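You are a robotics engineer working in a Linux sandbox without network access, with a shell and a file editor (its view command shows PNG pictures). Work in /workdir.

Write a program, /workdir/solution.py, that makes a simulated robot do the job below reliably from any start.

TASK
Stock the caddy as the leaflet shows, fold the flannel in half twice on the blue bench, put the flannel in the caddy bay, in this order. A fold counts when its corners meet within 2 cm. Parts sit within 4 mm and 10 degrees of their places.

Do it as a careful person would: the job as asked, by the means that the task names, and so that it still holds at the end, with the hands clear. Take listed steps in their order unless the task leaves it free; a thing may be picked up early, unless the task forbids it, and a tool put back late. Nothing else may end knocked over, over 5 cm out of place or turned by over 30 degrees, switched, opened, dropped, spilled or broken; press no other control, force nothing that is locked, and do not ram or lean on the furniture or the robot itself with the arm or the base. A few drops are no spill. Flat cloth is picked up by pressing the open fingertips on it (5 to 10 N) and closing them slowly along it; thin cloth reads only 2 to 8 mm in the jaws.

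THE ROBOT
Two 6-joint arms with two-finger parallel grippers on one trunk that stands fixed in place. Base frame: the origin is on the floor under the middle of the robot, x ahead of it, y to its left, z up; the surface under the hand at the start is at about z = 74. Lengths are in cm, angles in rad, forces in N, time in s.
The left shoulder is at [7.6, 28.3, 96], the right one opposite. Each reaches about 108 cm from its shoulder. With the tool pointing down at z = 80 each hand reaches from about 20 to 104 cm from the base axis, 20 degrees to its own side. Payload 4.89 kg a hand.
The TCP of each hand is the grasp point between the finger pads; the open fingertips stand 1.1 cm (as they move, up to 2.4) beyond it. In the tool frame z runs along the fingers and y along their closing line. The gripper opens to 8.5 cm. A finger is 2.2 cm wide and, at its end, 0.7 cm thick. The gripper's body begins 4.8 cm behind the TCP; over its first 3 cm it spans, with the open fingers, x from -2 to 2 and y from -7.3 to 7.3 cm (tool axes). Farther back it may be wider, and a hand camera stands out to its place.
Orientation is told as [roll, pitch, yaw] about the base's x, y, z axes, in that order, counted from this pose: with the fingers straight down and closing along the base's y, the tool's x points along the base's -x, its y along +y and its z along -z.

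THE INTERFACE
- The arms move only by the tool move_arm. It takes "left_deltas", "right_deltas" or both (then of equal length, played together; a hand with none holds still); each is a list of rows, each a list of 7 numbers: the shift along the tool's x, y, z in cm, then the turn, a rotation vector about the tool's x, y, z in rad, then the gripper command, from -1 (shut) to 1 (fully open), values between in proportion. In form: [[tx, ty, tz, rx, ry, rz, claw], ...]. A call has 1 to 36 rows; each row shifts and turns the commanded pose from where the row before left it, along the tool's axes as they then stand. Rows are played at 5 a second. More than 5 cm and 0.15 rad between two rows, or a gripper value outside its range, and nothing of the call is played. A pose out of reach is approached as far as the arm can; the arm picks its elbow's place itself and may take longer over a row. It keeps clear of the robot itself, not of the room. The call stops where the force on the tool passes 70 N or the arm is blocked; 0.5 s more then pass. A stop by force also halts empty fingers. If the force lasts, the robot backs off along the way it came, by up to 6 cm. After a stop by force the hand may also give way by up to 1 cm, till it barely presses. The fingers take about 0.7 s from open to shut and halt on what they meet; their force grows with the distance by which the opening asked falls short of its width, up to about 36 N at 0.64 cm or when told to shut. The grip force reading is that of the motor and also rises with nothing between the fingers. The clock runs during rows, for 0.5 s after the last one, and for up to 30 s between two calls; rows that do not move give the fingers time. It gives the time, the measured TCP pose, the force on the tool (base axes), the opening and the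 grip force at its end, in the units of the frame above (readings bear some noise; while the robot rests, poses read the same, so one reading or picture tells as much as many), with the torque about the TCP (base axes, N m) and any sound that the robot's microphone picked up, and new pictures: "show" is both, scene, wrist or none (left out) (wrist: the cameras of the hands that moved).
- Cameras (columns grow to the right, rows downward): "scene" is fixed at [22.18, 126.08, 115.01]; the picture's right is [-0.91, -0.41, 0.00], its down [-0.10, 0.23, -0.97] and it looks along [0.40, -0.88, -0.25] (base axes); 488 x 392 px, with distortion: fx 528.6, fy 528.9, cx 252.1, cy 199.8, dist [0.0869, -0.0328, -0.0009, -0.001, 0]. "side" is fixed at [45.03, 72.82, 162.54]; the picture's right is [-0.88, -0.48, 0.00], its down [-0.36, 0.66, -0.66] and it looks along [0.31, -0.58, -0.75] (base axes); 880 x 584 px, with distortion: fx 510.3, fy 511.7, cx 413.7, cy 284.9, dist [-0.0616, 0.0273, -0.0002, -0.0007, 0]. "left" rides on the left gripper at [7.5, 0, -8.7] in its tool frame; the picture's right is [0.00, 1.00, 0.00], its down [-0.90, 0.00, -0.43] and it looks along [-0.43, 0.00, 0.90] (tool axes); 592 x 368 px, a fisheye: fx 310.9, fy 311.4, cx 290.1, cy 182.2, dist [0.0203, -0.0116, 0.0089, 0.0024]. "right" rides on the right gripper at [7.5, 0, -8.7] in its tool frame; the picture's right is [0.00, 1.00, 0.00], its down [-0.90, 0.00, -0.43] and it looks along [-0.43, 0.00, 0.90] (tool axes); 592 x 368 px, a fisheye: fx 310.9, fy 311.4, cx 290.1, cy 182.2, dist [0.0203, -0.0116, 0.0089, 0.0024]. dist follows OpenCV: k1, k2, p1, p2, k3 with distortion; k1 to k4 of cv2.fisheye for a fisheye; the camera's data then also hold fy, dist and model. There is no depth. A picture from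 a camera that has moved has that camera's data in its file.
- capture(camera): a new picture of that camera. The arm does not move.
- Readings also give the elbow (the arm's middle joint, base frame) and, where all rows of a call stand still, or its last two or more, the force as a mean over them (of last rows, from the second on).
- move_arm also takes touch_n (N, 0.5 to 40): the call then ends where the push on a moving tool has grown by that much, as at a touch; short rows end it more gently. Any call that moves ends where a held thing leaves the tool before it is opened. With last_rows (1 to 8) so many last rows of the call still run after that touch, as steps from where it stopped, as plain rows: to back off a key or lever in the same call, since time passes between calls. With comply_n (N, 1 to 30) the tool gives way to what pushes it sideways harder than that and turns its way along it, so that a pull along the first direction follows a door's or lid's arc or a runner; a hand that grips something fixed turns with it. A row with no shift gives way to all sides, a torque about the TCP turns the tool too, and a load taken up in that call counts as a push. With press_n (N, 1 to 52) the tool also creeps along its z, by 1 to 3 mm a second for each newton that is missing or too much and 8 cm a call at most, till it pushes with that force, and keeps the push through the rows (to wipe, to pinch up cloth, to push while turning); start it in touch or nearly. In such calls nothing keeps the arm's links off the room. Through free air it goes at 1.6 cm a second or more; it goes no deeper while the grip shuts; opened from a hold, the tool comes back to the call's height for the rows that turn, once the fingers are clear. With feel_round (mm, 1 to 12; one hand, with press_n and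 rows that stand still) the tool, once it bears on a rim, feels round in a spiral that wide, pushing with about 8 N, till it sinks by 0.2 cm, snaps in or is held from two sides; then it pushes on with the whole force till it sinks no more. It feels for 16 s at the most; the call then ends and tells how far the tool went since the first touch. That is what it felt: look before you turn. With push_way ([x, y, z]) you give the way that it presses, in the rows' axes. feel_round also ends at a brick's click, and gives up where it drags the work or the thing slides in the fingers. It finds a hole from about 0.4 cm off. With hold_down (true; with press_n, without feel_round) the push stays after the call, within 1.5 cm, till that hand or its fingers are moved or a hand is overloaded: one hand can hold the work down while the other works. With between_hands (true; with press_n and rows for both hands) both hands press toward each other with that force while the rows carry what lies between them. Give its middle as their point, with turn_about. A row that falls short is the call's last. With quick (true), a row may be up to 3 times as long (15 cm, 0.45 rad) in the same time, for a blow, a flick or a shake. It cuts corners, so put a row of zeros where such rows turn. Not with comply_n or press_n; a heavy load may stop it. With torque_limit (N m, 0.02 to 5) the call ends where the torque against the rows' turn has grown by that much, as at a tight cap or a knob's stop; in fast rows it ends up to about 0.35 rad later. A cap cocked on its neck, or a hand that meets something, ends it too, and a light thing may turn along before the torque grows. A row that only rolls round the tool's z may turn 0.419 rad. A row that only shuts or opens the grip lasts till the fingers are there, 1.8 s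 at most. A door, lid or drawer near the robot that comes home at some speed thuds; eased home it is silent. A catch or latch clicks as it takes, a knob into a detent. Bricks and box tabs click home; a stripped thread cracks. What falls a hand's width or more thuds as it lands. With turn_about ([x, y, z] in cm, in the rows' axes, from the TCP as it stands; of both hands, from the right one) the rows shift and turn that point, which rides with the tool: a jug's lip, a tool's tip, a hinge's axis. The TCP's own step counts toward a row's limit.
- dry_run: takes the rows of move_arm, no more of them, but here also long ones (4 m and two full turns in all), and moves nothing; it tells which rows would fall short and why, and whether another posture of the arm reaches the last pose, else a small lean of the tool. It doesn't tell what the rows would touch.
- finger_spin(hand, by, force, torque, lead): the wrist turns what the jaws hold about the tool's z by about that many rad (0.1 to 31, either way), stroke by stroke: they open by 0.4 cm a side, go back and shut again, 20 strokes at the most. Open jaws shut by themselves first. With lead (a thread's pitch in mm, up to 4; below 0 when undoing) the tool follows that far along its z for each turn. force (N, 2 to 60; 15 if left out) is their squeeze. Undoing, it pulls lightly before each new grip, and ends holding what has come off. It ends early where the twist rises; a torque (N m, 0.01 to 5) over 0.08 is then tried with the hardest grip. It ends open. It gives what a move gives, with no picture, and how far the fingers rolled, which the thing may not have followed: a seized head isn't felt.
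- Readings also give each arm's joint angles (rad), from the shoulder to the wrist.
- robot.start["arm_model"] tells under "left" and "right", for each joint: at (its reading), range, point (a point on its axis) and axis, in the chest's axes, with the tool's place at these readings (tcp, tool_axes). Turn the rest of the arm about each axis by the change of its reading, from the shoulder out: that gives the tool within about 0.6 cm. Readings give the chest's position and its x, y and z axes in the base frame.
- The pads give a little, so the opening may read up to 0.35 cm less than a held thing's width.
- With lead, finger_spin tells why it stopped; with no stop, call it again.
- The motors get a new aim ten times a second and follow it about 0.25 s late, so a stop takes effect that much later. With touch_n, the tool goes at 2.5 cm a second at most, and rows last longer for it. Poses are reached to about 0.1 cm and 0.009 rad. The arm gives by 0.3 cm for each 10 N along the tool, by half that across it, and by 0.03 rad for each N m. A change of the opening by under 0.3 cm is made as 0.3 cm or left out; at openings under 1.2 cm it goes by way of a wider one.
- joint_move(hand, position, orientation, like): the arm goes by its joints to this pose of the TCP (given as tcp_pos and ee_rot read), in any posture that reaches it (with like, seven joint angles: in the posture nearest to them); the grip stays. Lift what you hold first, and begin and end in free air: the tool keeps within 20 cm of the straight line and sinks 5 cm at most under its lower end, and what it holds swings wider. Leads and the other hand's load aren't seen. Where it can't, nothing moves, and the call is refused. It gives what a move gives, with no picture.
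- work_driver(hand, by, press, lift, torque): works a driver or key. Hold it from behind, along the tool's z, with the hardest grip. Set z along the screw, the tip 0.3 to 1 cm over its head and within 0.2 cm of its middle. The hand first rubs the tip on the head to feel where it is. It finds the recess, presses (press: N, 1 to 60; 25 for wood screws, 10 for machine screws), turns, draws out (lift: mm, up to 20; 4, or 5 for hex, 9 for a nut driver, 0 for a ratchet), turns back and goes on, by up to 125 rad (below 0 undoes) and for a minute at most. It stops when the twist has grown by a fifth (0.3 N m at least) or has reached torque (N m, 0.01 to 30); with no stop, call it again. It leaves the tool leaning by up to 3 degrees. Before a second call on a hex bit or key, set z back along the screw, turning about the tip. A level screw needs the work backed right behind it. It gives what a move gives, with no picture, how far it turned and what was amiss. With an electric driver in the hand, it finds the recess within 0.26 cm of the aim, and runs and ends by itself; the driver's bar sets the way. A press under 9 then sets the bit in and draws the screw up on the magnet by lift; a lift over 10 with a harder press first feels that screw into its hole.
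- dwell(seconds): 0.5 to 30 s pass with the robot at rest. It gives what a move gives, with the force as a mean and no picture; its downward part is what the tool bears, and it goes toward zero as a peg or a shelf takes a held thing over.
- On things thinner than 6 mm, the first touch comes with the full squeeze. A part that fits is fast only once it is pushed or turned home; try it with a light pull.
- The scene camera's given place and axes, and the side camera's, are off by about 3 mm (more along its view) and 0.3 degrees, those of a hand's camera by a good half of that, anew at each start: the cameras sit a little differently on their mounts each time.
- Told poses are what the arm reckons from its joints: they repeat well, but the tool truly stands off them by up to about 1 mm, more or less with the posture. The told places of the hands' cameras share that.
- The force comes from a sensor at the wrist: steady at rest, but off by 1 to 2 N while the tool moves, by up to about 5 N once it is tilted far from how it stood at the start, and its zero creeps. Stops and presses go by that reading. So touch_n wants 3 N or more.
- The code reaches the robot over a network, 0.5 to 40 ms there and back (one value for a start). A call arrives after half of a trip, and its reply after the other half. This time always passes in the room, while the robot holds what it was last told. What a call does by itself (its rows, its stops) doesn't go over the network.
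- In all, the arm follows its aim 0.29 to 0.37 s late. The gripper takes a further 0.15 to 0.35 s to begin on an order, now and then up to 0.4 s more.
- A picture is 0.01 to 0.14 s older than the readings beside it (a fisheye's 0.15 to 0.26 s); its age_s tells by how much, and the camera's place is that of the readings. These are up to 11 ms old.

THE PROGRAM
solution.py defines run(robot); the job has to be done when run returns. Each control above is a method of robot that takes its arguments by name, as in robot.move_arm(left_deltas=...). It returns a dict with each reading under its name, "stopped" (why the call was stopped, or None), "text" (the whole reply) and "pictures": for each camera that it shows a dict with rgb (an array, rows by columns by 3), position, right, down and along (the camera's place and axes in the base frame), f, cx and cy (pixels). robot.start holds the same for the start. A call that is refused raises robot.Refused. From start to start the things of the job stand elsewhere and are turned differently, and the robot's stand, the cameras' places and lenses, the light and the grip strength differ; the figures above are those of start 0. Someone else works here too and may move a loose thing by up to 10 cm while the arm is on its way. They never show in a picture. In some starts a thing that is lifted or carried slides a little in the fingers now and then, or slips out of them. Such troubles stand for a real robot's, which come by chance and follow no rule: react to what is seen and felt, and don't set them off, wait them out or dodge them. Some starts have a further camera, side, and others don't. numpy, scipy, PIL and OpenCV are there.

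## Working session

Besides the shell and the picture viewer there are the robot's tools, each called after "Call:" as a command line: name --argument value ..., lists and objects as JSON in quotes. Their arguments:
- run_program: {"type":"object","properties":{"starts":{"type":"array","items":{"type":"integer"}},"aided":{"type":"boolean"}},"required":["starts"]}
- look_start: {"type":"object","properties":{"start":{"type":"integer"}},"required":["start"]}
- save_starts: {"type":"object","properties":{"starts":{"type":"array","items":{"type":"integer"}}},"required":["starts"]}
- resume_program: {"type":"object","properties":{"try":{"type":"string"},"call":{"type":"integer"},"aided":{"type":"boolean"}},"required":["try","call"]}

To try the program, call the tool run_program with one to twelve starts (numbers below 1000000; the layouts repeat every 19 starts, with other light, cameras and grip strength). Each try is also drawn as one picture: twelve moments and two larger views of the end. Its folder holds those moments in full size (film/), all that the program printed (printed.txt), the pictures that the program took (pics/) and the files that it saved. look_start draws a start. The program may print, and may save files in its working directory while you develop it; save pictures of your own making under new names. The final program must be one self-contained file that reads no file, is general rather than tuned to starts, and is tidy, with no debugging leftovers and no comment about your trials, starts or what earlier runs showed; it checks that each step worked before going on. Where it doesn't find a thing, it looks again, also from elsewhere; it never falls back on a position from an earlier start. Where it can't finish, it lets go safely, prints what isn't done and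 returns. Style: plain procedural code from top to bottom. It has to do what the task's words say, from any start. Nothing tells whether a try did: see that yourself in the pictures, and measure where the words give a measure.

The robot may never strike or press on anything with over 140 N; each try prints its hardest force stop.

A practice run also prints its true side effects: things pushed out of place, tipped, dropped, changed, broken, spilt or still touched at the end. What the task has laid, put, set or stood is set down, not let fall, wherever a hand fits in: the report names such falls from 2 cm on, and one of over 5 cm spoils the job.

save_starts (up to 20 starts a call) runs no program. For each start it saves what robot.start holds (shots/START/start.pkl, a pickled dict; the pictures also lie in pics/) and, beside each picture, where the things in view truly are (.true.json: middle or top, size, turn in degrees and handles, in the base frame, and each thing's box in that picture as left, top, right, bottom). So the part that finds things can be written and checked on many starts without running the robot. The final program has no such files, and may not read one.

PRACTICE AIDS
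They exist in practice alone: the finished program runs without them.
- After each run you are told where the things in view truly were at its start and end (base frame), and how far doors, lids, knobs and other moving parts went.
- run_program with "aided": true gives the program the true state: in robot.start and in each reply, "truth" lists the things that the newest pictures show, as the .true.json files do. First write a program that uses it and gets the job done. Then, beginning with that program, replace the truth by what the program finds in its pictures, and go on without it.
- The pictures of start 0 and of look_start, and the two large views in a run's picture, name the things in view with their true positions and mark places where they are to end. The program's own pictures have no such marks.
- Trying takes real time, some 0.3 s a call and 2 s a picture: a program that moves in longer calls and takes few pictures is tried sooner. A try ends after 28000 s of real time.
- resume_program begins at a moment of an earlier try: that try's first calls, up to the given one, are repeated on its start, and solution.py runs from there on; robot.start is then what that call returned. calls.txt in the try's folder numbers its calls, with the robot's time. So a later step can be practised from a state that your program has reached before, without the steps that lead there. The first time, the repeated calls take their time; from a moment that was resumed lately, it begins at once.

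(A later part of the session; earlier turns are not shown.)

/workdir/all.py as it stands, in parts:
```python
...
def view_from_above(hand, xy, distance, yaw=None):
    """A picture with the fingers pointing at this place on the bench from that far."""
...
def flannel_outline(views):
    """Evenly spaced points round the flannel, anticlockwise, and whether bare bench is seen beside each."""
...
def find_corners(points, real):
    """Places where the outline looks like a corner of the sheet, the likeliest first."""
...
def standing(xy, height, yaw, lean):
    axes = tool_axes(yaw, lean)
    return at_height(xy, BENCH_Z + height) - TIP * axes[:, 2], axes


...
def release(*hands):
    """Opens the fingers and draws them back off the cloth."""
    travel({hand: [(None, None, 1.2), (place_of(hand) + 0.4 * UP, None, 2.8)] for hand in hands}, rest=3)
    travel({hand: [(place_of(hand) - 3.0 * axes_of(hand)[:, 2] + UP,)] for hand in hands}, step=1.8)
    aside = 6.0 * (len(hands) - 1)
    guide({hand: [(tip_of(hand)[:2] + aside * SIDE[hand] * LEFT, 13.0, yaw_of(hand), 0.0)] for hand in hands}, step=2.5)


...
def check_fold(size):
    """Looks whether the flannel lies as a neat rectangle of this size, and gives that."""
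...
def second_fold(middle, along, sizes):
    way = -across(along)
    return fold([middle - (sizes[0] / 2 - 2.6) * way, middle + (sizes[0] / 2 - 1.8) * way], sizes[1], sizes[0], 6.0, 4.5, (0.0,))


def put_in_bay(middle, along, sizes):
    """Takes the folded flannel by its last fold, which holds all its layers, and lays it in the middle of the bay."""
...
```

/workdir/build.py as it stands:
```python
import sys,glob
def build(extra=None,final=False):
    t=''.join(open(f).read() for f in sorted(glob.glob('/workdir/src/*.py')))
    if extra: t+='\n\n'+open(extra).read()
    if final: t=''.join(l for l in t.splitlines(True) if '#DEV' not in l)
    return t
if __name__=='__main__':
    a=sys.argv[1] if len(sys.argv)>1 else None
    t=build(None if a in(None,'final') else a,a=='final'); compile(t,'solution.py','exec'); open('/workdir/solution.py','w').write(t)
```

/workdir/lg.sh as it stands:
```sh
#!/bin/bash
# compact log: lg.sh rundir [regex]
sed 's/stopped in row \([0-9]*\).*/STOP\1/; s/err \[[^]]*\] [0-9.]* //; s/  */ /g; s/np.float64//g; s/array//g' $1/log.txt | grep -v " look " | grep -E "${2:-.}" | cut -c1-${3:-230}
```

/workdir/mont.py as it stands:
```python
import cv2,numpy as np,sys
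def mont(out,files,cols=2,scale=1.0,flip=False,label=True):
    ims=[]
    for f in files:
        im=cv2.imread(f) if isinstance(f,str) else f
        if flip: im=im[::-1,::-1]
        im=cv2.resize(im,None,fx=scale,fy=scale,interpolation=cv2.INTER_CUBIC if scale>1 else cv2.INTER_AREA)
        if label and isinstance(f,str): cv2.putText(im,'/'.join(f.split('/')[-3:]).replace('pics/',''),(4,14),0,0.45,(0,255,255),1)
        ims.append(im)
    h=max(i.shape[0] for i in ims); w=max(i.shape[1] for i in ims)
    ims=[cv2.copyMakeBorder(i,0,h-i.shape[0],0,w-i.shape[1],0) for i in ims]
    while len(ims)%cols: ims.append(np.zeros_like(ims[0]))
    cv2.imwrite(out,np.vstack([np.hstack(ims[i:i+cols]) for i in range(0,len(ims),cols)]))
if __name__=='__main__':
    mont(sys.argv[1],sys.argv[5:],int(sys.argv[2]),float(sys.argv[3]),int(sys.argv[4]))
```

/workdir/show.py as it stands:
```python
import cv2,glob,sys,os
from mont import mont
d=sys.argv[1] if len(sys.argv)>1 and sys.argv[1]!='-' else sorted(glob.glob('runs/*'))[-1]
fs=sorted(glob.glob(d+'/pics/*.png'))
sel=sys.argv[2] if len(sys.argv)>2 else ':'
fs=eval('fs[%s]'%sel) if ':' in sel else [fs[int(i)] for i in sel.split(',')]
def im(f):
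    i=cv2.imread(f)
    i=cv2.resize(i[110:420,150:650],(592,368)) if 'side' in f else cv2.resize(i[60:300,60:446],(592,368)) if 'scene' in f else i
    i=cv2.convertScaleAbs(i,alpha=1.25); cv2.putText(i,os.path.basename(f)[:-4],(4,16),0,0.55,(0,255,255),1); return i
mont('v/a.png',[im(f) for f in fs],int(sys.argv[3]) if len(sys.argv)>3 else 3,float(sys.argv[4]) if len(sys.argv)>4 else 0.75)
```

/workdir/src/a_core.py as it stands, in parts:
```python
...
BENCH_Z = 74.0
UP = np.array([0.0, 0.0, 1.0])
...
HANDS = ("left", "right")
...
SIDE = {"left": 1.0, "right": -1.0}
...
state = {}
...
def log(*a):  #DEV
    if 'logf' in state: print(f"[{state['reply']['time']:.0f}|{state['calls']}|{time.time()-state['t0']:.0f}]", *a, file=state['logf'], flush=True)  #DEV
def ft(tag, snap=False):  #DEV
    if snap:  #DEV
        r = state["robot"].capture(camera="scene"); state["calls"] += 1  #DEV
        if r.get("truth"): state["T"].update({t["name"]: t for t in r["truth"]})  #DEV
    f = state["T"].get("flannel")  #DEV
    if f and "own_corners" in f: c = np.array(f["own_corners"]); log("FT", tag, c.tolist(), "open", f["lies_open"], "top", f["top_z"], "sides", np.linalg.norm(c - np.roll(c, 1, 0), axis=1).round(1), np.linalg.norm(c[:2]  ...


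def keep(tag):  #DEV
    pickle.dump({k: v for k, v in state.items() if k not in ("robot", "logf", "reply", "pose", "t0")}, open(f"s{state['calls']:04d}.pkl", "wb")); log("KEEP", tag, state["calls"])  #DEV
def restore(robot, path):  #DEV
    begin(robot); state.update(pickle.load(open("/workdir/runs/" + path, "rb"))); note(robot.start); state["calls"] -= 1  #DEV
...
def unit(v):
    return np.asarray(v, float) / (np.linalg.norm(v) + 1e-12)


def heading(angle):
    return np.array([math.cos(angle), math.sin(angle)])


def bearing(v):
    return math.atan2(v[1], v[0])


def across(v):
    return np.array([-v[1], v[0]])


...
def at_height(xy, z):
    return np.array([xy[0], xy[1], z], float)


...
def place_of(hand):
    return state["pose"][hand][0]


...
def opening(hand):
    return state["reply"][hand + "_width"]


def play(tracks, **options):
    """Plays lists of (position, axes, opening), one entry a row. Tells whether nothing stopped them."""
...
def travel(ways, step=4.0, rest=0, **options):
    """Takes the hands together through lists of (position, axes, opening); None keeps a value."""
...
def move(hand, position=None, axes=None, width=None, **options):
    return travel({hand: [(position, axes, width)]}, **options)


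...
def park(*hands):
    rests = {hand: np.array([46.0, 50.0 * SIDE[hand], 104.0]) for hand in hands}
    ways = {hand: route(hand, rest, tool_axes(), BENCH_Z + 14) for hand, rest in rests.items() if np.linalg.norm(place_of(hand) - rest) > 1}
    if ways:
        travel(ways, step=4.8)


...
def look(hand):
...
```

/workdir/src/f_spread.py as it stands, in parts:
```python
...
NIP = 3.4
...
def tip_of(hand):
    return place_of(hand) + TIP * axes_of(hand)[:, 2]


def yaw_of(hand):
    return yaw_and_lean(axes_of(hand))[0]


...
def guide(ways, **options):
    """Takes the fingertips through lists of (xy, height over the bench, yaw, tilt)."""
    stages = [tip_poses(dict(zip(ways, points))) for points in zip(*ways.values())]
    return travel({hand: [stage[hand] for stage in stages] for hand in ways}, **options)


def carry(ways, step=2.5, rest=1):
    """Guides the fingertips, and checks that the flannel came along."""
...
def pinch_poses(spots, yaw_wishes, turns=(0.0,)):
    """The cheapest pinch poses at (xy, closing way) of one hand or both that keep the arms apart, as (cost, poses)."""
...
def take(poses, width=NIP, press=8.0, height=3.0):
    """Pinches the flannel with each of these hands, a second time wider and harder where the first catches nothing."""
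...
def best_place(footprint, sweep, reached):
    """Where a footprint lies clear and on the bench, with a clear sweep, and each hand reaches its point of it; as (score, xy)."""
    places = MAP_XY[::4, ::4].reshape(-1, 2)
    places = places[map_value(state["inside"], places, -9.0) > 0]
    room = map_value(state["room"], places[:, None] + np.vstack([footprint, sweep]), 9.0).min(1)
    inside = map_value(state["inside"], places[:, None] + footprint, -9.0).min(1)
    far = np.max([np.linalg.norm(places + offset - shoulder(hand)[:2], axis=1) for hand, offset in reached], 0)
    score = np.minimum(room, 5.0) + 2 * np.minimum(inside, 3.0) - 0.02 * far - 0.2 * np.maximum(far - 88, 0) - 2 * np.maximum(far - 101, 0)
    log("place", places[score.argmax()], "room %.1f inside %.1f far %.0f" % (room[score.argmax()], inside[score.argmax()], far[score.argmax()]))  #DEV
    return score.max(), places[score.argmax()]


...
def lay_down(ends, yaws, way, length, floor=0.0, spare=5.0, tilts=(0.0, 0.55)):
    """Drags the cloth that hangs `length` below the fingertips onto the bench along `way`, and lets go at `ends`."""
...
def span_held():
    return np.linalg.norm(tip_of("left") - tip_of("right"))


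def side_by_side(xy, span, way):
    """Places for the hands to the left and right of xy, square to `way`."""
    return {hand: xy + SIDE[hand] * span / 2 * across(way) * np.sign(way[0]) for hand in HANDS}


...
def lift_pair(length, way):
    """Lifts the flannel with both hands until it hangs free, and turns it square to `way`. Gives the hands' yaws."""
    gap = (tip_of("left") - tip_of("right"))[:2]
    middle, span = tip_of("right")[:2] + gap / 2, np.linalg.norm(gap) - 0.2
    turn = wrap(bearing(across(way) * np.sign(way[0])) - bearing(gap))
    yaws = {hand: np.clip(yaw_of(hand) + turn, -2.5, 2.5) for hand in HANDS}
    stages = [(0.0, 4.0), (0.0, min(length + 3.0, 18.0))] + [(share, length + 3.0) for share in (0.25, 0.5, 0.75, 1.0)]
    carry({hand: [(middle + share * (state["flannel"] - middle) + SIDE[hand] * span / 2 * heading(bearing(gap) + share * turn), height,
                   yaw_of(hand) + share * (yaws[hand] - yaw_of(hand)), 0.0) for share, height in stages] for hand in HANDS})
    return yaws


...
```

View /workdir/v/a.png

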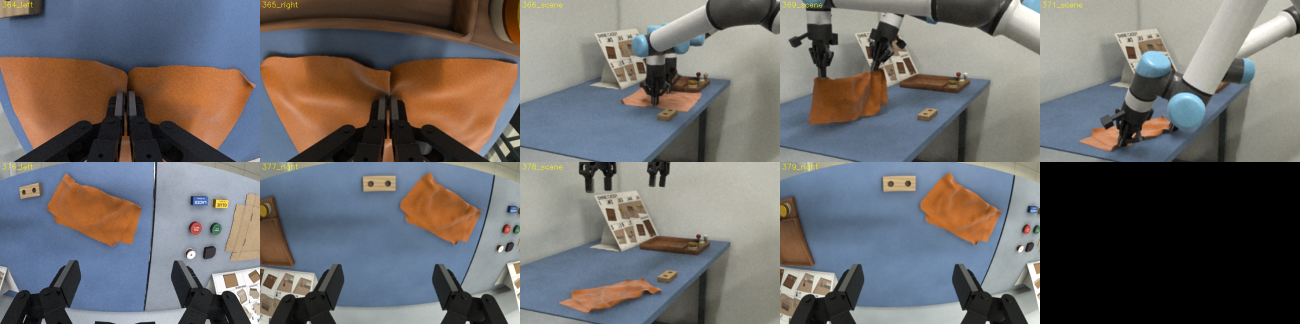

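```bash
cd /workdir && ./lg.sh runs/014_start0 "FT overview" 200 | tail -2;  ./lg.sh runs/022_start0 " mv " 200 | sed 's/ M \[[^]]*\]//' | head -14;  ./lg.sh runs/017_start0 " mv " 200 | sed 's/ M \[[^]]*\]//' | head -14; python3 show.py - 1,2,4,7 2 1.0
```

```text
[438|278|18] FT overview [[69.5, 4.3, 74.1], [71.0, -24.7, 74.1], [97.1, -16.7, 74.2], [89.0, 6.8, 74.3]] open 0.79 top 77.8 sides [19.7 29. 27.3 24.9] [34.7 36.3]
[497|309|161] FT overview [[60.8, -2.1, 74.1], [63.5, -31.4, 74.1], [94.2, -27.7, 76.0], [92.7, -2.1, 76.3]] open 0.94 top 76.3 sides [32. 29.4 31. 25.6] [42.1 41.4]
[501|310|8] mv left [77.5 -5.12 79.38] ypl [-1.47 0. 0. ] F [-0.1, -0.4, -0.6] w 3.39 0.1 
[501|310|8] mv right [ 79.61 -24.95 79.45] ypl [ 1.67 -0. 0. ] F [0.1, -0.2, 0.5] w 3.36 0.1 
[504|311|13] mv left [77.53 -5.11 76.45] ypl [-1.47 0. 0. ] F [-0.4, -0.4, 0.5] w 3.39 0.1 STOP12
[507|312|21] mv right [ 79.64 -24.97 76.47] ypl [ 1.67 -0. 0. ] F [-0.4, -0.4, 1.5] w 3.36 0.0 STOP13
[516|313|59] mv left [77.58 -5.14 76.56] ypl [-1.47 0.01 -0. ] F [1.9, -1.0, 7.7] w 0.25 15.2 {'press_n': 8.0} 
[516|313|59] mv right [ 79.65 -24.98 76.52] ypl [ 1.67 0.01 -0. ] F [1.0, 1.1, 7.8] w 0.2 23.1 {'press_n': 8.0} 
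[523|317|101] mv left [81.16 39.61 94.17] ypl [-2.02 -0. 0.01] F [0.0, -0.9, -1.1] w 0.2 14.8 
[523|317|101] mv right [72.39 21.54 94.23] ypl [1.12 0.11 0.11] F [0.3, -1.4, -0.1] w 0.2 23.4 
[526|318|112] mv left [93.97 33.38 93.66] ypl [-2.02 0.02 -0.01] F [0.2, -0.4, -0.6] w 0.2 14.5 
[526|318|112] mv right [84.59 15.11 93.66] ypl [1.12 0.29 0.21] F [-0.1, -1.4, -0.7] w 0.2 22.8 
[531|320|136] mv left [73.11 43.43 77.18] ypl [-2.02 0.5 -0.24] F [0.6, -0.5, -1.1] w 0.2 14.6 
[531|320|136] mv right [64.67 25.64 77.18] ypl [ 1.12 0.5 -0.24] F [0.3, -1.2, -1.8] w 0.2 22.8 
[533|322|141] mv left [73.13 43.42 77.59] ypl [-2.02 0.5 -0.24] F [-0.1, 0.2, -1.3] w 2.8 0.0 
[533|322|141] mv right [64.69 25.65 77.6 ] ypl [ 1.12 0.5 -0.24] F [0.0, -1.5, -1.8] w 2.8 0.1 
[500|310|9] mv left [77.33 -5.13 79.37] ypl [-1.47 0. 0. ] F [-0.1, -0.6, -0.3] w 3.39 0.1 
[500|310|9] mv right [ 79.39 -25.03 79.45] ypl [ 1.68 -0. -0. ] F [0.4, -0.1, 0.6] w 3.36 0.1 
[503|311|16] mv left [77.32 -5.11 76.45] ypl [-1.47 0. 0. ] F [-0.2, -0.6, 1.2] w 3.39 0.0 STOP12
[506|312|26] mv right [ 79.43 -25.05 76.48] ypl [ 1.68 -0. -0. ] F [0.1, 0.1, 1.2] w 3.36 0.0 STOP13
[515|313|55] mv left [77.34 -5.11 76.53] ypl [-1.47 0. -0. ] F [-0.9, -1.4, 8.1] w 0.2 12.4 {'press_n': 8.0} 
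[515|313|55] mv right [ 79.41 -25. 76.53] ypl [1.68 0. 0. ] F [-1.5, -0.4, 8.3] w 0.25 10.3 {'press_n': 8.0} 
[517|314|63] mv left [80.04 -0.3 94.26] ypl [-1.57 -0. 0.01] F [-0.5, -0.7, -0.3] w 0.17 12.2 
[517|314|63] mv right [ 79.95 -19.72 94.38] ypl [1.57 0. 0. ] F [-0.2, -0.1, 0.2] w 0.25 10.2 
[519|315|68] mv left [80.05 0.3 94.34] ypl [-1.57 -0. 0. ] F [-0.3, -2.4, -0.5] w 0.17 11.4 STOP5
[519|315|68] mv right [ 79.95 -20.41 94.42] ypl [ 1.57 -0. 0. ] F [0.1, 1.7, 0.1] w 0.25 10.8 STOP5
[522|316|79] mv left [97.98 10.26 93.58] ypl [-1.57 0.34 -0.12] F [0.4, -0.7, -1.3] w 0.17 11.5 
[522|316|79] mv right [ 98.04 -10.28 93.54] ypl [1.58 0.34 0.11] F [0.3, -1.8, -1.1] w 0.25 10.1 
[527|318|102] mv left [75.76 9.99 77.14] ypl [-1.58 0.55 -0. ] F [0.1, 0.0, -0.5] w 0.11 10.5 
[527|318|102] mv right [75.74 -9.83 77.24] ypl [1.57 0.55 0. ] F [0.4, -1.7, -1.8] w 0.25 10.3 
```

View /workdir/v/a.png

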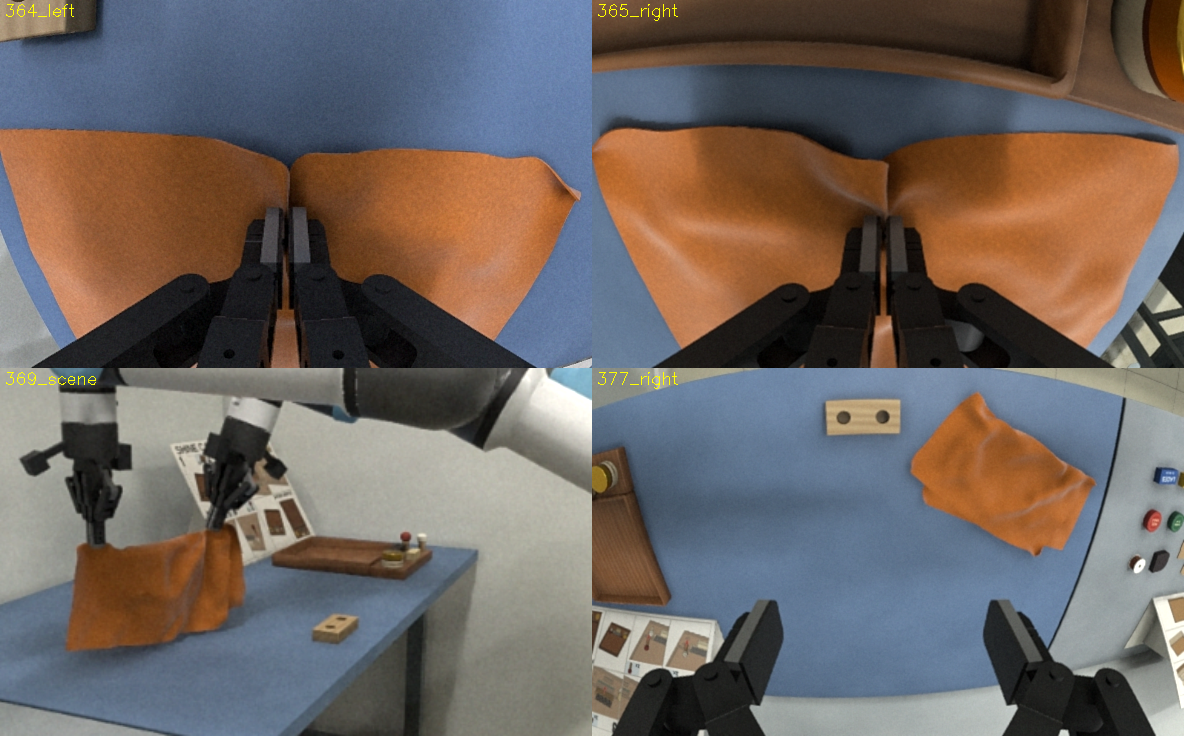

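```bash
cd /workdir && cat > dev/e21.py <<'E'
def rf(tag):
    c = ft(tag, True)
    a, b = tip_of("left"), tip_of("right"); m = (a + b) / 2; u = at_height(unit((a - b)[:2]), 0); n = np.cross(u, UP)
    log("RF", tag, "span %.1f" % span_held(), "u", (c - m) @ u, "n", (c - m) @ n, "d", m[2] - c[:, 2], [opening(h) for h in HANDS])

def run(robot):
    restore(robot, "014_start0/s0309.pkl"); state["lenient"] = True
    c0, c1 = np.array([60.8, -2.1]), np.array([63.5, -31.4]); al = unit(c0 - c1); w = -across(al)
    mid = (c0 + c1) / 2 + 16.4 * w
    spots = {h: mid + SIDE[h] * 11.8 * al for h in HANDS}
    try:
        take(pinch_poses({h: (spots[h], w) for h in HANDS}, {h: -SIDE[h] * 1.57 for h in HANDS})[1], NIP, 9.0)
        rf("pinched"); yaws = {h: yaw_of(h) for h in HANDS}
        spots = {h: tip_of(h)[:2] for h in HANDS}
        carry({h: [(spots[h], 8.0, yaws[h], 0.0)] for h in HANDS}, step=1.5, rest=2); rf("8")
        carry({h: [(spots[h], 18.5, yaws[h], 0.0)] for h in HANDS}, step=1.5, rest=4); rf("18")
        guide({h: [(spots[h] + SIDE[h] * 2 * al, 18.5, yaws[h], 0.0)] for h in HANDS}, step=0.1, touch_n=2.0); rf("taut")
        span = span_held() - 0.3
        way = -heading(0.45); end = np.array([78.0, -3.0]); state["flannel"] = end - 8 * way
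        yaws = lift_pair(15.3, way); rf("turned")
        lay_down(side_by_side(end, span, way), yaws, way, 15.3)
        box = check_fold((16.5, 29.4)); state["box"] = box; keep("fold1")
        box = second_fold(*box); state["box"] = box; keep("fold2")
        put_in_bay(*box)
    except Trouble as t:
        log("END", t); ft("trouble", True); look("right")
E
python3 - <<'E'
p='/workdir/src/f_spread.py'; t=open(p).read()
t=t.replace("stages = [(0.0, 4.0), (0.0, min(length + 3.0, 18.0))] + [","stages = [(0.0, min(length + 3.0, 18.0))] + [")
t=t.replace("- 0.02 * far - 0.2","- 0.02 * far - 0.05 * np.abs(places[:, 1]) - 0.2")
open(p,'w').write(t)
E
python3 build.py dev/e21.py
```

```text
(no output)
```

Call:
resume_program --try "014_start0" --call 309 --aided true

```text
start 0: the program ran to its end; ended at 622 s after 58 calls; force stops 0; side effects: none; picture: runs/023_start0/film.png
truly, at the start (base frame, cm): cream jar middle [77.6, 42.9, 76.3], turned -107.0 degrees; welt brush middle [89.7, 31.7, 75.9], turned -58.0 degrees; suede eraser middle [73.2, 13.4, 75.7], turned 69.0 degrees; white dauber middle [62.6, 19.9, 76.9], turned -127.0 degrees; red dauber middle [77.7, 27.4, 76.9], turned 180.0 degrees; flannel middle [91.1, 15.1, 75.8], its own corners [[97.4, 22.6, 74.4], [95.0, 13.3, 74.1], [95.9, 4.3, 76.1], [80.1, 21.1, 74.1]], 28% lying open; blue bench top [94.7, -9.7, 74.0], turned -90.0 degrees; caddy bay top [86.2, -43.2, 74.5], turned -90.0 degrees; dauber block middle [67.2, 7.3, 75.0], turned -90.0 degrees; shine caddy middle [82.4, -43.2, 75.5], turned -90.0 degrees
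truly, at the end (base frame, cm): cream jar middle [70.9, -35.3, 76.8], turned -137.0 degrees; welt brush middle [72.9, -44.5, 76.4], turned -90.0 degrees; suede eraser middle [68.9, -44.3, 76.2], turned 90.0 degrees; white dauber middle [69.0, -51.7, 77.3], turned -142.0 degrees; red dauber middle [72.9, -51.7, 77.3], turned 156.0 degrees; flannel middle [84.8, -45.0, 76.1], its own corners [[81.8, -44.1, 74.6], [83.3, -45.3, 75.1], [95.3, -47.8, 75.8], [91.7, -46.6, 74.6]], 26% lying open; blue bench top [94.7, -9.7, 74.0], turned -90.0 degrees; caddy bay top [86.2, -43.2, 74.5], turned -90.0 degrees; shine caddy middle [82.4, -43.2, 75.5], turned -90.0 degrees; leaflet middle [111.4, -44.8, 87.3], turned -93.0 degrees; laces middle [72.2, 66.5, 74.9], turned -85.0 degrees
```

```bash
cd /workdir && ./lg.sh runs/023_start0 "RF|FT (hang|laid|over|pinch|lifted|END|trou)|BOX|PINCH|place|opt|END|STOP|TEXT|KEEP" 200 | grep -v "w [346].* STOP" | sed 's/ M \[[^]]*\]//'; python3 show.py - 2: 5 0.44
```

```text
[511|313|26] PINCH left [77.53 -3.45] 3.4 h 0.1 w 0.25 23.2 ypl [-1.47 0. -0. ]
[511|313|26] PINCH right [ 79.57 -26.99] 3.4 h 0.11 w 0.25 23.4 ypl [ 1.66 0.01 -0. ]
[511|314|27] FT pinched [[62.9, -1.3, 74.1], [64.8, -30.8, 74.1], [93.6, -27.9, 75.9], [91.2, -1.5, 76.3]] open 0.88 top 76.4 sides [28.4 29.6 29. 26.5] [40.7 39.5]
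[511|314|27] RF pinched span 23.6 u [ 15.23 -14.33 -13.93 12.57] n [-14.38 -15.05 13.9 13.79] d [ 0.05 0.05 -1.75 -2.15] [0.25, 0.25]
[513|316|35] RF 8 span 23.7 u [ 15.28 -13.84 -14.14 11.79] n [-10.88 -12.03 11.04 11.9 ] d [7.45 7.45 5.75 5.25] [0.2, 0.25]
[516|318|45] RF 18 span 23.6 u [ 15.2 -13.5 -13.95 11.9 ] n [1.65 0.43 2.2 3.88] d [14.24 14.94 13.94 14.34] [0.2, 0.25]
[519|319|54] mv left [77.53 -2.58 94.95] ypl [-1.47 -0. 0. ] F [-0.3, -1.6, -0.6] w 0.2 23.1 STOP12
[519|319|54] mv right [ 79.66 -27.87 94.95] ypl [ 1.66 -0. -0. ] F [-0.3, 0.8, 0.1] w 0.25 23.6 STOP12
[519|320|54] RF taut span 25.4 u [ 15.05 -13.76 -13.89 12.33] n [-0.83 0.36 1.95 2.85] d [14.25 14.85 14.25 14.45] [0.2, 0.25]
[522|322|67] RF turned span 25.1 u [ 15.05 -13.78 -14.07 11.94] n [-1.46 0.1 1.62 2.7 ] d [14.26 14.86 14.26 14.76] [0.2, 0.25]
[524|324|81] FT hang [[90.9, 20.0, 77.0], [104.2, -5.6, 76.4], [107.0, -4.7, 77.9], [95.4, 18.6, 76.8]] open 0.1 top 92.6 sides [ 4.7 28.9 3.3 26.1] [29.5 25.8]
[530|326|108] FT laid [[84.2, 16.8, 74.1], [96.0, -8.8, 74.4], [97.1, -10.7, 76.1], [86.6, 14.1, 76.5]] open 0.51 top 76.5 sides [ 4.3 28.2 2.8 26.9] [30.4 24.8]
[538|332|131] FT overview [[84.2, 16.8, 74.1], [96.0, -8.8, 74.4], [97.1, -10.6, 76.1], [86.7, 14.1, 76.5]] open 0.52 top 76.5 sides [ 4.4 28.2 2.7 26.8] [30.4 24.8]
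[538|332|131] BOX [85.08 -0.02] [-0.4 0.92] [15.87 30.32] [0.15 0.77 0.79 2.57]
[538|332|131] KEEP fold1 332
[538|332|131] fold options [((0.95), [([-2.73, 0.13, 0.06]), ([0.41, 0.39, 0.17])])]
[551|335|151] mv right [79.25 -2.5 76.38] ypl [0.41 0.38 0.17] F [0.4, -1.8, 0.7] w 5.99 0.2 STOP11
[562|336|209] PINCH left [90.64 2.47] 6.0 h -0.1 w 0.36 35.3 ypl [-2.74 0.13 0.06]
[562|336|209] PINCH right [80.2 -2.18] 6.0 h 0.19 w 0.36 11.4 ypl [0.41 0.39 0.17]
[562|339|213] FT pinched [[85.6, 14.8, 74.1], [94.8, -6.8, 74.3], [95.7, -8.3, 76.2], [88.4, 11.2, 76.4]] open 0.43 top 77.0 sides [ 5.1 23.5 2.6 20.8] [25.3 19.2]
[562|339|213] place [ 64. -11.] room 5.8 inside 3.8 far 88
[570|342|266] FT hang [[82.1, -6.8, 75.0], [84.4, -5.8, 77.6], [86.1, -5.6, 77.4], [80.2, -6.0, 79.3]] open 0.1 top 91.2 sides [4.8 3.6 1.7 6.2] [4.8 4.5]
[575|344|309] FT laid [[77.3, -7.0, 74.1], [75.3, -5.0, 75.2], [75.5, -5.4, 76.8], [72.3, -5.5, 74.1]] open 0.24 top 77.1 sides [5.2 3. 1.7 4.2] [3.6 3.2]
[587|350|355] FT overview [[77.3, -7.0, 74.1], [75.5, -4.9, 75.1], [75.7, -5.6, 76.5], [72.3, -5.4, 74.1]] open 0.26 top 77.5 sides [5.2 2.9 1.6 4.2] [3.2 3.4]
[587|350|355] BOX [ 68.6 -12.17] [0.13 0.99] [14.53 15.9 ] [1.64 0.08 0.03 0.9 ]
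[587|350|355] KEEP fold2 350
[601|354|388] PINCH right [ 62.84 -11.33] 4.2 h 0.01 w 0.95 34.8 ypl [ 1.45 0.09 -0.01]
[601|355|389] FT pinched [[76.6, -7.3, 74.1], [74.7, -5.2, 75.1], [75.0, -5.9, 76.6], [71.7, -5.5, 74.1]] open 0.24 top 77.3 sides [5.2 3. 1.7 4.2] [3.3 3.2]
[605|357|409] FT lifted [[73.9, -13.2, 74.1], [72.8, -10.2, 75.1], [71.9, -10.3, 81.5], [66.3, -7.6, 83.1]] open 0.12 top 96.0 sides [13. 3.3 6.5 6.4] [ 8.2 10.6]
[611|360|435] FT hang [[81.8, -44.1, 74.6], [82.9, -45.9, 75.7], [87.6, -58.4, 78.7], [91.9, -55.2, 79.4]] open 0.16 top 92.3 sides [15.8 2.4 13.7 5.4] [16. 13.5]
[616|362|466] FT laid [[81.8, -44.1, 74.6], [83.3, -45.2, 74.9], [95.2, -47.8, 76.0], [91.7, -46.6, 74.6]] open 0.24 top 79.8 sides [10.2 1.9 12.2 4. ] [14. 8.5]
[622|367|487] FT END [[81.8, -44.1, 74.6], [83.3, -45.3, 75.1], [95.3, -47.8, 75.8], [91.7, -46.6, 74.6]] open 0.26 top 79.7 sides [10.2 2. 12.3 4. ] [14. 8.5]
```

View /workdir/v/a.png

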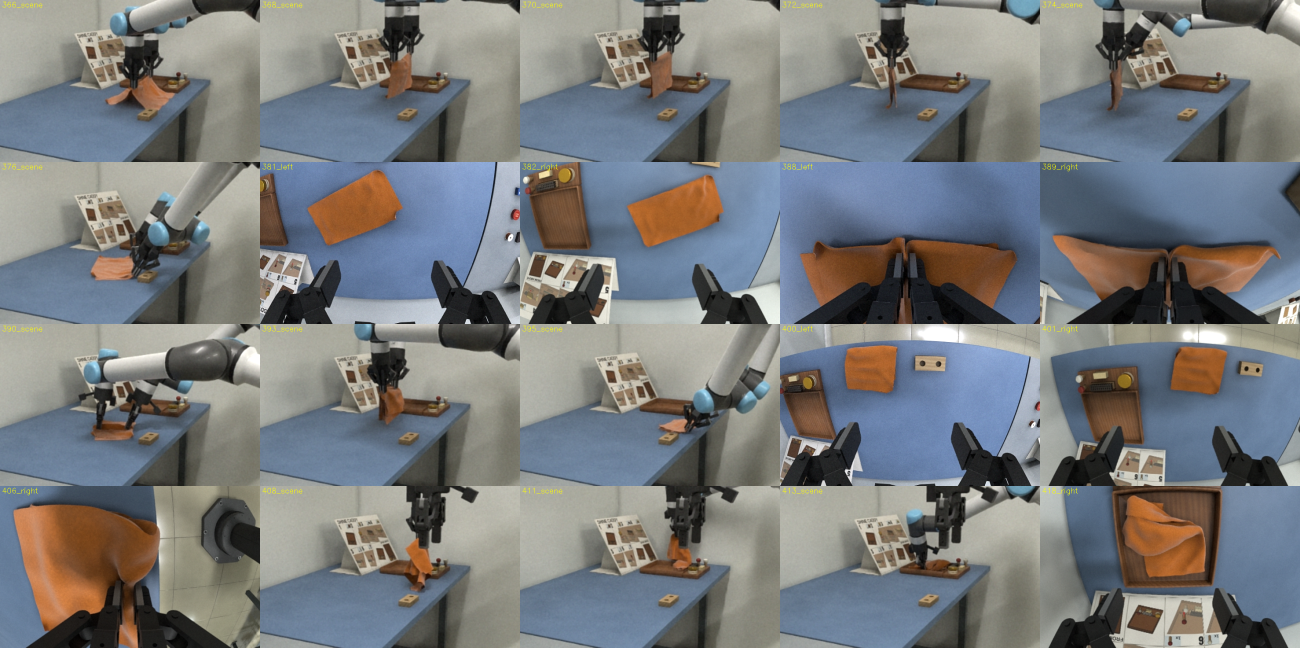

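```bash
cd /workdir
cat > dev/e22.py <<'E'
def stroke(hand, xy, shift, press, width=0.0, yaw=0.0):
    xy, shift = np.array(xy, float), np.array(shift, float)
    travel({hand: [(*standing(xy, 5.0, yaw, (0, 0)), width), standing(xy, 2.0, yaw, (0, 0))]}, rest=1)
    move(hand, *standing(xy, -0.5, yaw, (0, 0)), step=0.3, touch_n=2.5)
    p, a = state["pose"][hand]; c0 = ft("", True)
    n = int(np.linalg.norm(shift) / 0.3) + 1
    play({hand: [(p + at_height(shift * k / n, 0), a, width) for k in (0, 0, *range(n + 1), n)]}, press_n=press)
    F = state["reply"][hand + "_contact_force"]; h = tip_of(hand)[2] - BENCH_Z
    move(hand, place_of(hand) + 3 * UP, step=1.5)
    c1 = ft("", True); log("STROKE", xy, shift, press, "h %.2f" % h, F, "moved", (c1 - c0).round(1).tolist())

def run(robot):
    restore(robot, "023_start0/s0350.pkl"); state["lenient"] = True
    park("left"); R = "right"
    stroke(R, (71, -12), (1.5, 0), 3.0)
    stroke(R, (71, -12), (0, -1.5), 3.0)
    stroke(R, (71, -18), (1.5, 0), 3.0)
    stroke(R, (72, -12), (1.5, 0), 8.0)
    stroke(R, (72, -12), (0, 1.5), 1.0)
    view_from_above(R, (70, -12), 18, 0.0)
E
python3 build.py dev/e22.py
```

```text
(no output)
```

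Call:
resume_program --try "023_start0" --call 350 --aided true

```text
start 0: the program ran to its end; ended at 630 s after 33 calls; force stops 0; side effects: none; picture: runs/024_start0/film.png
truly, at the start (base frame, cm): cream jar middle [77.6, 42.9, 76.3], turned -107.0 degrees; welt brush middle [89.7, 31.7, 75.9], turned -58.0 degrees; suede eraser middle [73.2, 13.4, 75.7], turned 69.0 degrees; white dauber middle [62.6, 19.9, 76.9], turned -127.0 degrees; red dauber middle [77.7, 27.4, 76.9], turned 180.0 degrees; flannel middle [91.1, 15.1, 75.8], its own corners [[97.4, 22.6, 74.4], [95.0, 13.3, 74.1], [95.9, 4.3, 76.1], [80.1, 21.1, 74.1]], 28% lying open; blue bench top [94.7, -9.7, 74.0], turned -90.0 degrees; caddy bay top [86.2, -43.2, 74.5], turned -90.0 degrees; dauber block middle [67.2, 7.3, 75.0], turned -90.0 degrees; shine caddy middle [82.4, -43.2, 75.5], turned -90.0 degrees
truly, at the end (base frame, cm): cream jar middle [70.9, -35.3, 76.8], turned -137.0 degrees; welt brush middle [72.9, -44.5, 76.4], turned -90.0 degrees; suede eraser middle [68.9, -44.3, 76.2], turned 90.0 degrees; white dauber middle [69.0, -51.7, 77.3], turned -142.0 degrees; red dauber middle [72.9, -51.7, 77.3], turned 156.0 degrees; flannel middle [72.4, -13.0, 74.7], its own corners [[80.8, -7.6, 74.1], [79.2, -5.3, 74.8], [79.2, -4.8, 76.2], [75.7, -6.3, 74.1]], 27% lying open; blue bench top [94.7, -9.7, 74.0], turned -90.0 degrees; caddy bay top [86.2, -43.2, 74.5], turned -90.0 degrees; dauber block middle [66.8, 7.2, 75.0], turned -90.0 degrees; shine caddy middle [82.4, -43.2, 75.5], turned -90.0 degrees; laces middle [72.2, 66.5, 74.9], turned -85.0 degrees
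```

```bash
cd /workdir && ./lg.sh runs/024_start0 "STROKE|END|TEXT|KEEP" 220; python3 - <<'E'
import cv2,glob,numpy as np
a=cv2.imread('runs/023_start0/pics/401_right.png')[0:160,230:490]; b=cv2.imread(sorted(glob.glob('runs/024_start0/pics/*right.png'))[-1])[0:280,100:555]
c=cv2.imread('runs/023_start0/pics/382_right.png')[20:220,230:555]; d=cv2.imread('runs/023_start0/pics/381_left.png')[10:210,90:415]
f=lambda i: cv2.convertScaleAbs(cv2.resize(i,(585,360),interpolation=cv2.INTER_CUBIC),alpha=1.4)
cv2.imwrite('v/a.png',np.vstack([np.hstack([f(a),f(b)]),np.hstack([f(c),f(d)])]))
E
```

```text
[599|357|26] STROKE [ 71. -12.] [1.5 0. ] 3.0 h 0.34 [-1.6, -0.4, 3.6] moved [[1.4, 0.1, 0.0], [1.4, 0.0, 0.0], [1.4, 0.1, 0.0], [1.3, 0.0, 0.0]]
[606|363|45] STROKE [ 71. -12.] [ 0. -1.5] 3.0 h 0.33 [0.4, 1.4, 3.1] moved [[0.1, -1.4, 0.0], [0.1, -1.4, 0.0], [0.1, -1.4, 0.0], [0.1, -1.2, 0.0]]
[613|369|71] STROKE [ 71. -18.] [1.5 0. ] 3.0 h 0.33 [-1.1, 0.1, 2.9] moved [[0.6, 0.6, 0.0], [0.5, 0.4, 0.0], [0.6, 0.5, 0.0], [0.6, 0.2, 0.0]]
[620|375|100] STROKE [ 72. -12.] [1.5 0. ] 8.0 h 0.29 [-3.6, -0.2, 8.7] moved [[1.4, 0.0, 0.0], [1.4, 0.1, -0.1], [1.4, 0.0, 0.0], [1.3, 0.0, 0.0]]
[628|381|123] STROKE [ 72. -12.] [0. 1.5] 1.0 h 0.37 [0.4, -0.9, 1.5] moved [[0.0, 0.1, 0.0], [0.4, 0.4, -0.3], [0.1, 1.6, -0.3], [0.1, 0.1, 0.0]]
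```

View /workdir/v/a.png

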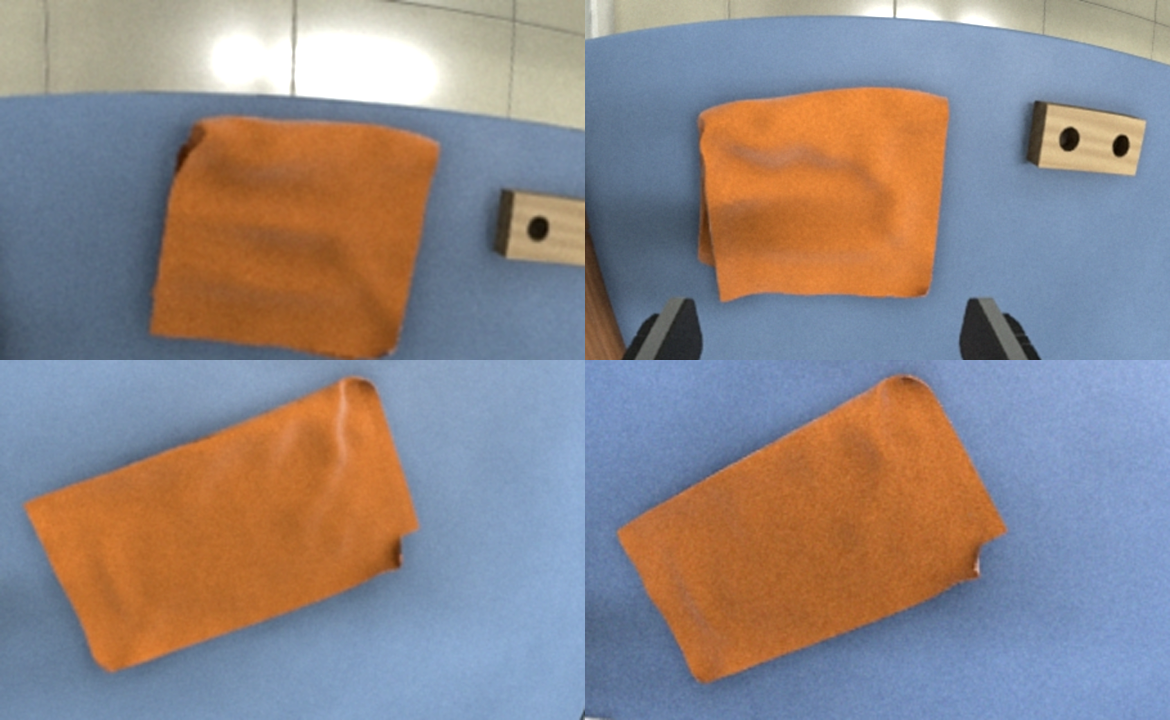

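```bash
cd /workdir
cat > dev/flib.py <<'E'
def lower_corner(hand, expected, inward):
    found = [corner for corner in find_corners(*flannel_outline([look(hand)]))
             if np.linalg.norm(corner["apex"] - expected) < 6.0 and corner["inward"] @ inward > 0.85]
    log("target", hand, expected, [(c["apex"], round(c["score"], 1), round(c["blunt"], 1), round(c["angle"], 2), c["lengths"]) for c in found])
    return found[0] if found else None

def rel(tag, hands):
    c = ft(tag, True)
    for h in hands: log("REL", tag, h, tip_of(h), opening(h), (c - tip_of(h)).round(1).tolist())
    return c
E
cat dev/flib.py > dev/e23.py; cat >> dev/e23.py <<'E'
def run(robot):
    restore(robot, "014_start0/s0309.pkl"); state["lenient"] = True
    c0, c1 = np.array([60.8, -2.1]), np.array([63.5, -31.4]); al = unit(c0 - c1); w = -across(al)
    ins = {"left": 4.5, "right": 3.2}; S = 2.8
    spots = {"left": c0 - 4.5 * al + w, "right": c1 + 3.2 * al + w}
    try:
        take({h: standing(spots[h], 0, bearing(w) - SIDE[h] * 1.571, 0.03 * w) for h in HANDS}, 3.6, 7.0)
        look("left"); look("right"); rel("pinched", HANDS)
        span = span_held(); near = np.array([70.0, -14.0]); state["flannel"] = near + [8, 0]
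        yaws = {h: -SIDE[h] * 1.571 for h in HANDS}
        def W(*pts): return {h: [(near + [run, SIDE[h] * span / 2], ht, yaws[h], 0.0) for run, ht in pts] for h in HANDS}
        carry({h: [(spots[h] + 2 * w, 6.0, yaw_of(h), 0.0)] for h in HANDS}, step=2.0)
        carry(W((2, 22), (-6.0, 33.0)), step=3.0, rest=4); rel("hang", HANDS)
        carry(W((10.0, 18.0), (23.0, 8.0)), step=2.0); rel("laid", HANDS)
        carry(W((20.0, 9.5), (15.0, 11.0), (9.5, 8.0)), step=1.5, rest=2); rel("half", HANDS)
        cs = {h: lower_corner(h, near + [0, SIDE[h] * 14.7], unit([1.0, -SIDE[h]])) for h in HANDS}
        a = {h: cs[h]["apex"] for h in HANDS}; al = unit(a["left"] - a["right"]); w = -across(al); mid = (a["left"] + a["right"]) / 2
        ends = {h: mid + SIDE[h] * (14.7 - ins[h]) * al + S * w for h in HANDS}
        yaws = {h: bearing(w) - SIDE[h] * 1.571 for h in HANDS}
        carry({h: [(ends[h] + 2.5 * w, 5.0, yaws[h], 0.0), (ends[h] - 0.5 * w, 2.2, yaws[h], 0.0), (ends[h], 0.7, yaws[h], 0.0)] for h in HANDS}, step=1.2)
        look("left"); look("right"); rel("down", HANDS)
        release(*HANDS)
        box = check_fold((16.5, 29.4)); state["box"] = box; keep("fold1")
    except Trouble as t:
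        log("END", t); ft("trouble", True); look("right")
E
python3 build.py dev/e23.py
```

```text
(no output)
```

Call:
resume_program --try "014_start0" --call 309 --aided true

```text
start 0: the program crashed; ended at 530 s after 16 calls; force stops 0; side effects: flannel is still touched; picture: runs/025_start0/film.png
truly, at the start (base frame, cm): cream jar middle [77.6, 42.9, 76.3], turned -107.0 degrees; welt brush middle [89.7, 31.7, 75.9], turned -58.0 degrees; suede eraser middle [73.2, 13.4, 75.7], turned 69.0 degrees; white dauber middle [62.6, 19.9, 76.9], turned -127.0 degrees; red dauber middle [77.7, 27.4, 76.9], turned 180.0 degrees; flannel middle [91.1, 15.1, 75.8], its own corners [[97.4, 22.6, 74.4], [95.0, 13.3, 74.1], [95.9, 4.3, 76.1], [80.1, 21.1, 74.1]], 28% lying open; blue bench top [94.7, -9.7, 74.0], turned -90.0 degrees; caddy bay top [86.2, -43.2, 74.5], turned -90.0 degrees; dauber block middle [67.2, 7.3, 75.0], turned -90.0 degrees; shine caddy middle [82.4, -43.2, 75.5], turned -90.0 degrees
truly, at the end (base frame, cm): cream jar middle [70.9, -35.3, 76.8], turned -137.0 degrees; welt brush middle [72.9, -44.5, 76.4], turned -90.0 degrees; suede eraser middle [68.9, -44.3, 76.2], turned 90.0 degrees; white dauber middle [69.0, -51.7, 77.3], turned -142.0 degrees; red dauber middle [72.9, -51.7, 77.3], turned 156.0 degrees; flannel middle [78.0, -15.5, 76.1], its own corners [[79.2, 0.8, 81.4], [79.4, -27.2, 83.6], [69.2, -30.1, 74.1], [68.1, -3.9, 74.5]], 57% lying open; blue bench top [94.7, -9.7, 74.0], turned -90.0 degrees; caddy bay top [86.2, -43.2, 74.5], turned -90.0 degrees; dauber block middle [67.2, 7.3, 75.0], turned -90.0 degrees; shine caddy middle [82.4, -43.2, 75.5], turned -90.0 degrees; leaflet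 middle [111.4, -44.8, 87.3], turned -93.0 degrees
Traceback (most recent call last):
  File "solution.py", line 1362, in run
    a = {h: cs[h]["apex"] for h in HANDS}; al = unit(a["left"] - a["right"]); w = -across(al); mid = (a["left"] + a["right"]) / 2
            ~~~~~^^^^^^^^
TypeError: 'NoneType' object is not subscriptable
```

```bash
cd /workdir && ./lg.sh runs/025_start0 "REL.*left|FT|BOX|PINCH|target|END|STOP|TEXT|KEEP" 200 | grep -v "w [346].* STOP" | sed 's/ M \[[^]]*\]//'; python3 show.py - 1: 4 0.55
```

```text
[516|313|65] PINCH left [62.38 -6.57] 3.6 h -0.03 w 0.2 4.3 ypl [-1.47 0.04 0. ]
[516|313|65] PINCH right [ 64.36 -28.11] 3.6 h -0.03 w 0.28 8.3 ypl [1.66 0.04 0.01]
[516|316|70] FT pinched [[60.8, -3.0, 74.1], [64.5, -30.5, 75.6], [93.4, -28.7, 75.9], [91.6, -2.1, 76.3]] open 0.91 top 76.3 sides [30.9 27.8 29. 26.7] [41.6 39.3]
[516|316|70] REL pinched left [62.38 -6.57 74.15] 0.2 [[-1.6, 3.6, -0.1], [2.1, -23.9, 1.4], [31.0, -22.1, 1.7], [29.2, 4.5, 2.1]]
[521|319|100] FT hang [[62.2, 0.2, 107.3], [63.9, -27.2, 108.5], [64.9, -30.2, 79.2], [65.1, -4.3, 75.8]] open 0.1 top 108.8 sides [32. 27.5 29.5 26.1] [41.5 39.9]
[521|319|100] REL hang left [ 64.08 -3.22 107. ] 0.2 [[-1.9, 3.4, 0.3], [-0.2, -24.0, 1.5], [0.8, -27.0, -27.8], [1.0, -1.1, -31.2]]
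[526|321|125] FT laid [[93.8, 0.7, 81.3], [93.0, -27.2, 83.6], [69.2, -30.1, 74.1], [68.1, -3.9, 74.5]] open 0.81 top 83.9 sides [27. 28. 25.8 26.2] [40.1 35.3]
[526|321|125] REL laid left [93. -3.28 81.95] 0.2 [[0.8, 4.0, -0.6], [0.0, -23.9, 1.7], [-23.8, -26.8, -7.8], [-24.9, -0.6, -7.4]]
[530|323|140] FT half [[79.3, 0.8, 81.3], [79.4, -27.2, 83.6], [69.2, -30.1, 74.1], [68.1, -3.9, 74.5]] open 0.57 top 83.9 sides [13.9 28.1 14.2 26.2] [33.3 27.4]
[530|323|140] REL half left [79.48 -3.23 82.05] 0.2 [[-0.2, 4.0, -0.8], [-0.1, -24.0, 1.5], [-10.3, -26.9, -8.0], [-11.4, -0.7, -7.5]]
[530|324|142] target left [70. 0.7] []
[530|325|145] target right [ 70. -28.7] [(([ 68.64, -30.45]), (-0.6), (-0.3), 2.13, (2.8000000000000003, 13.3))]
```

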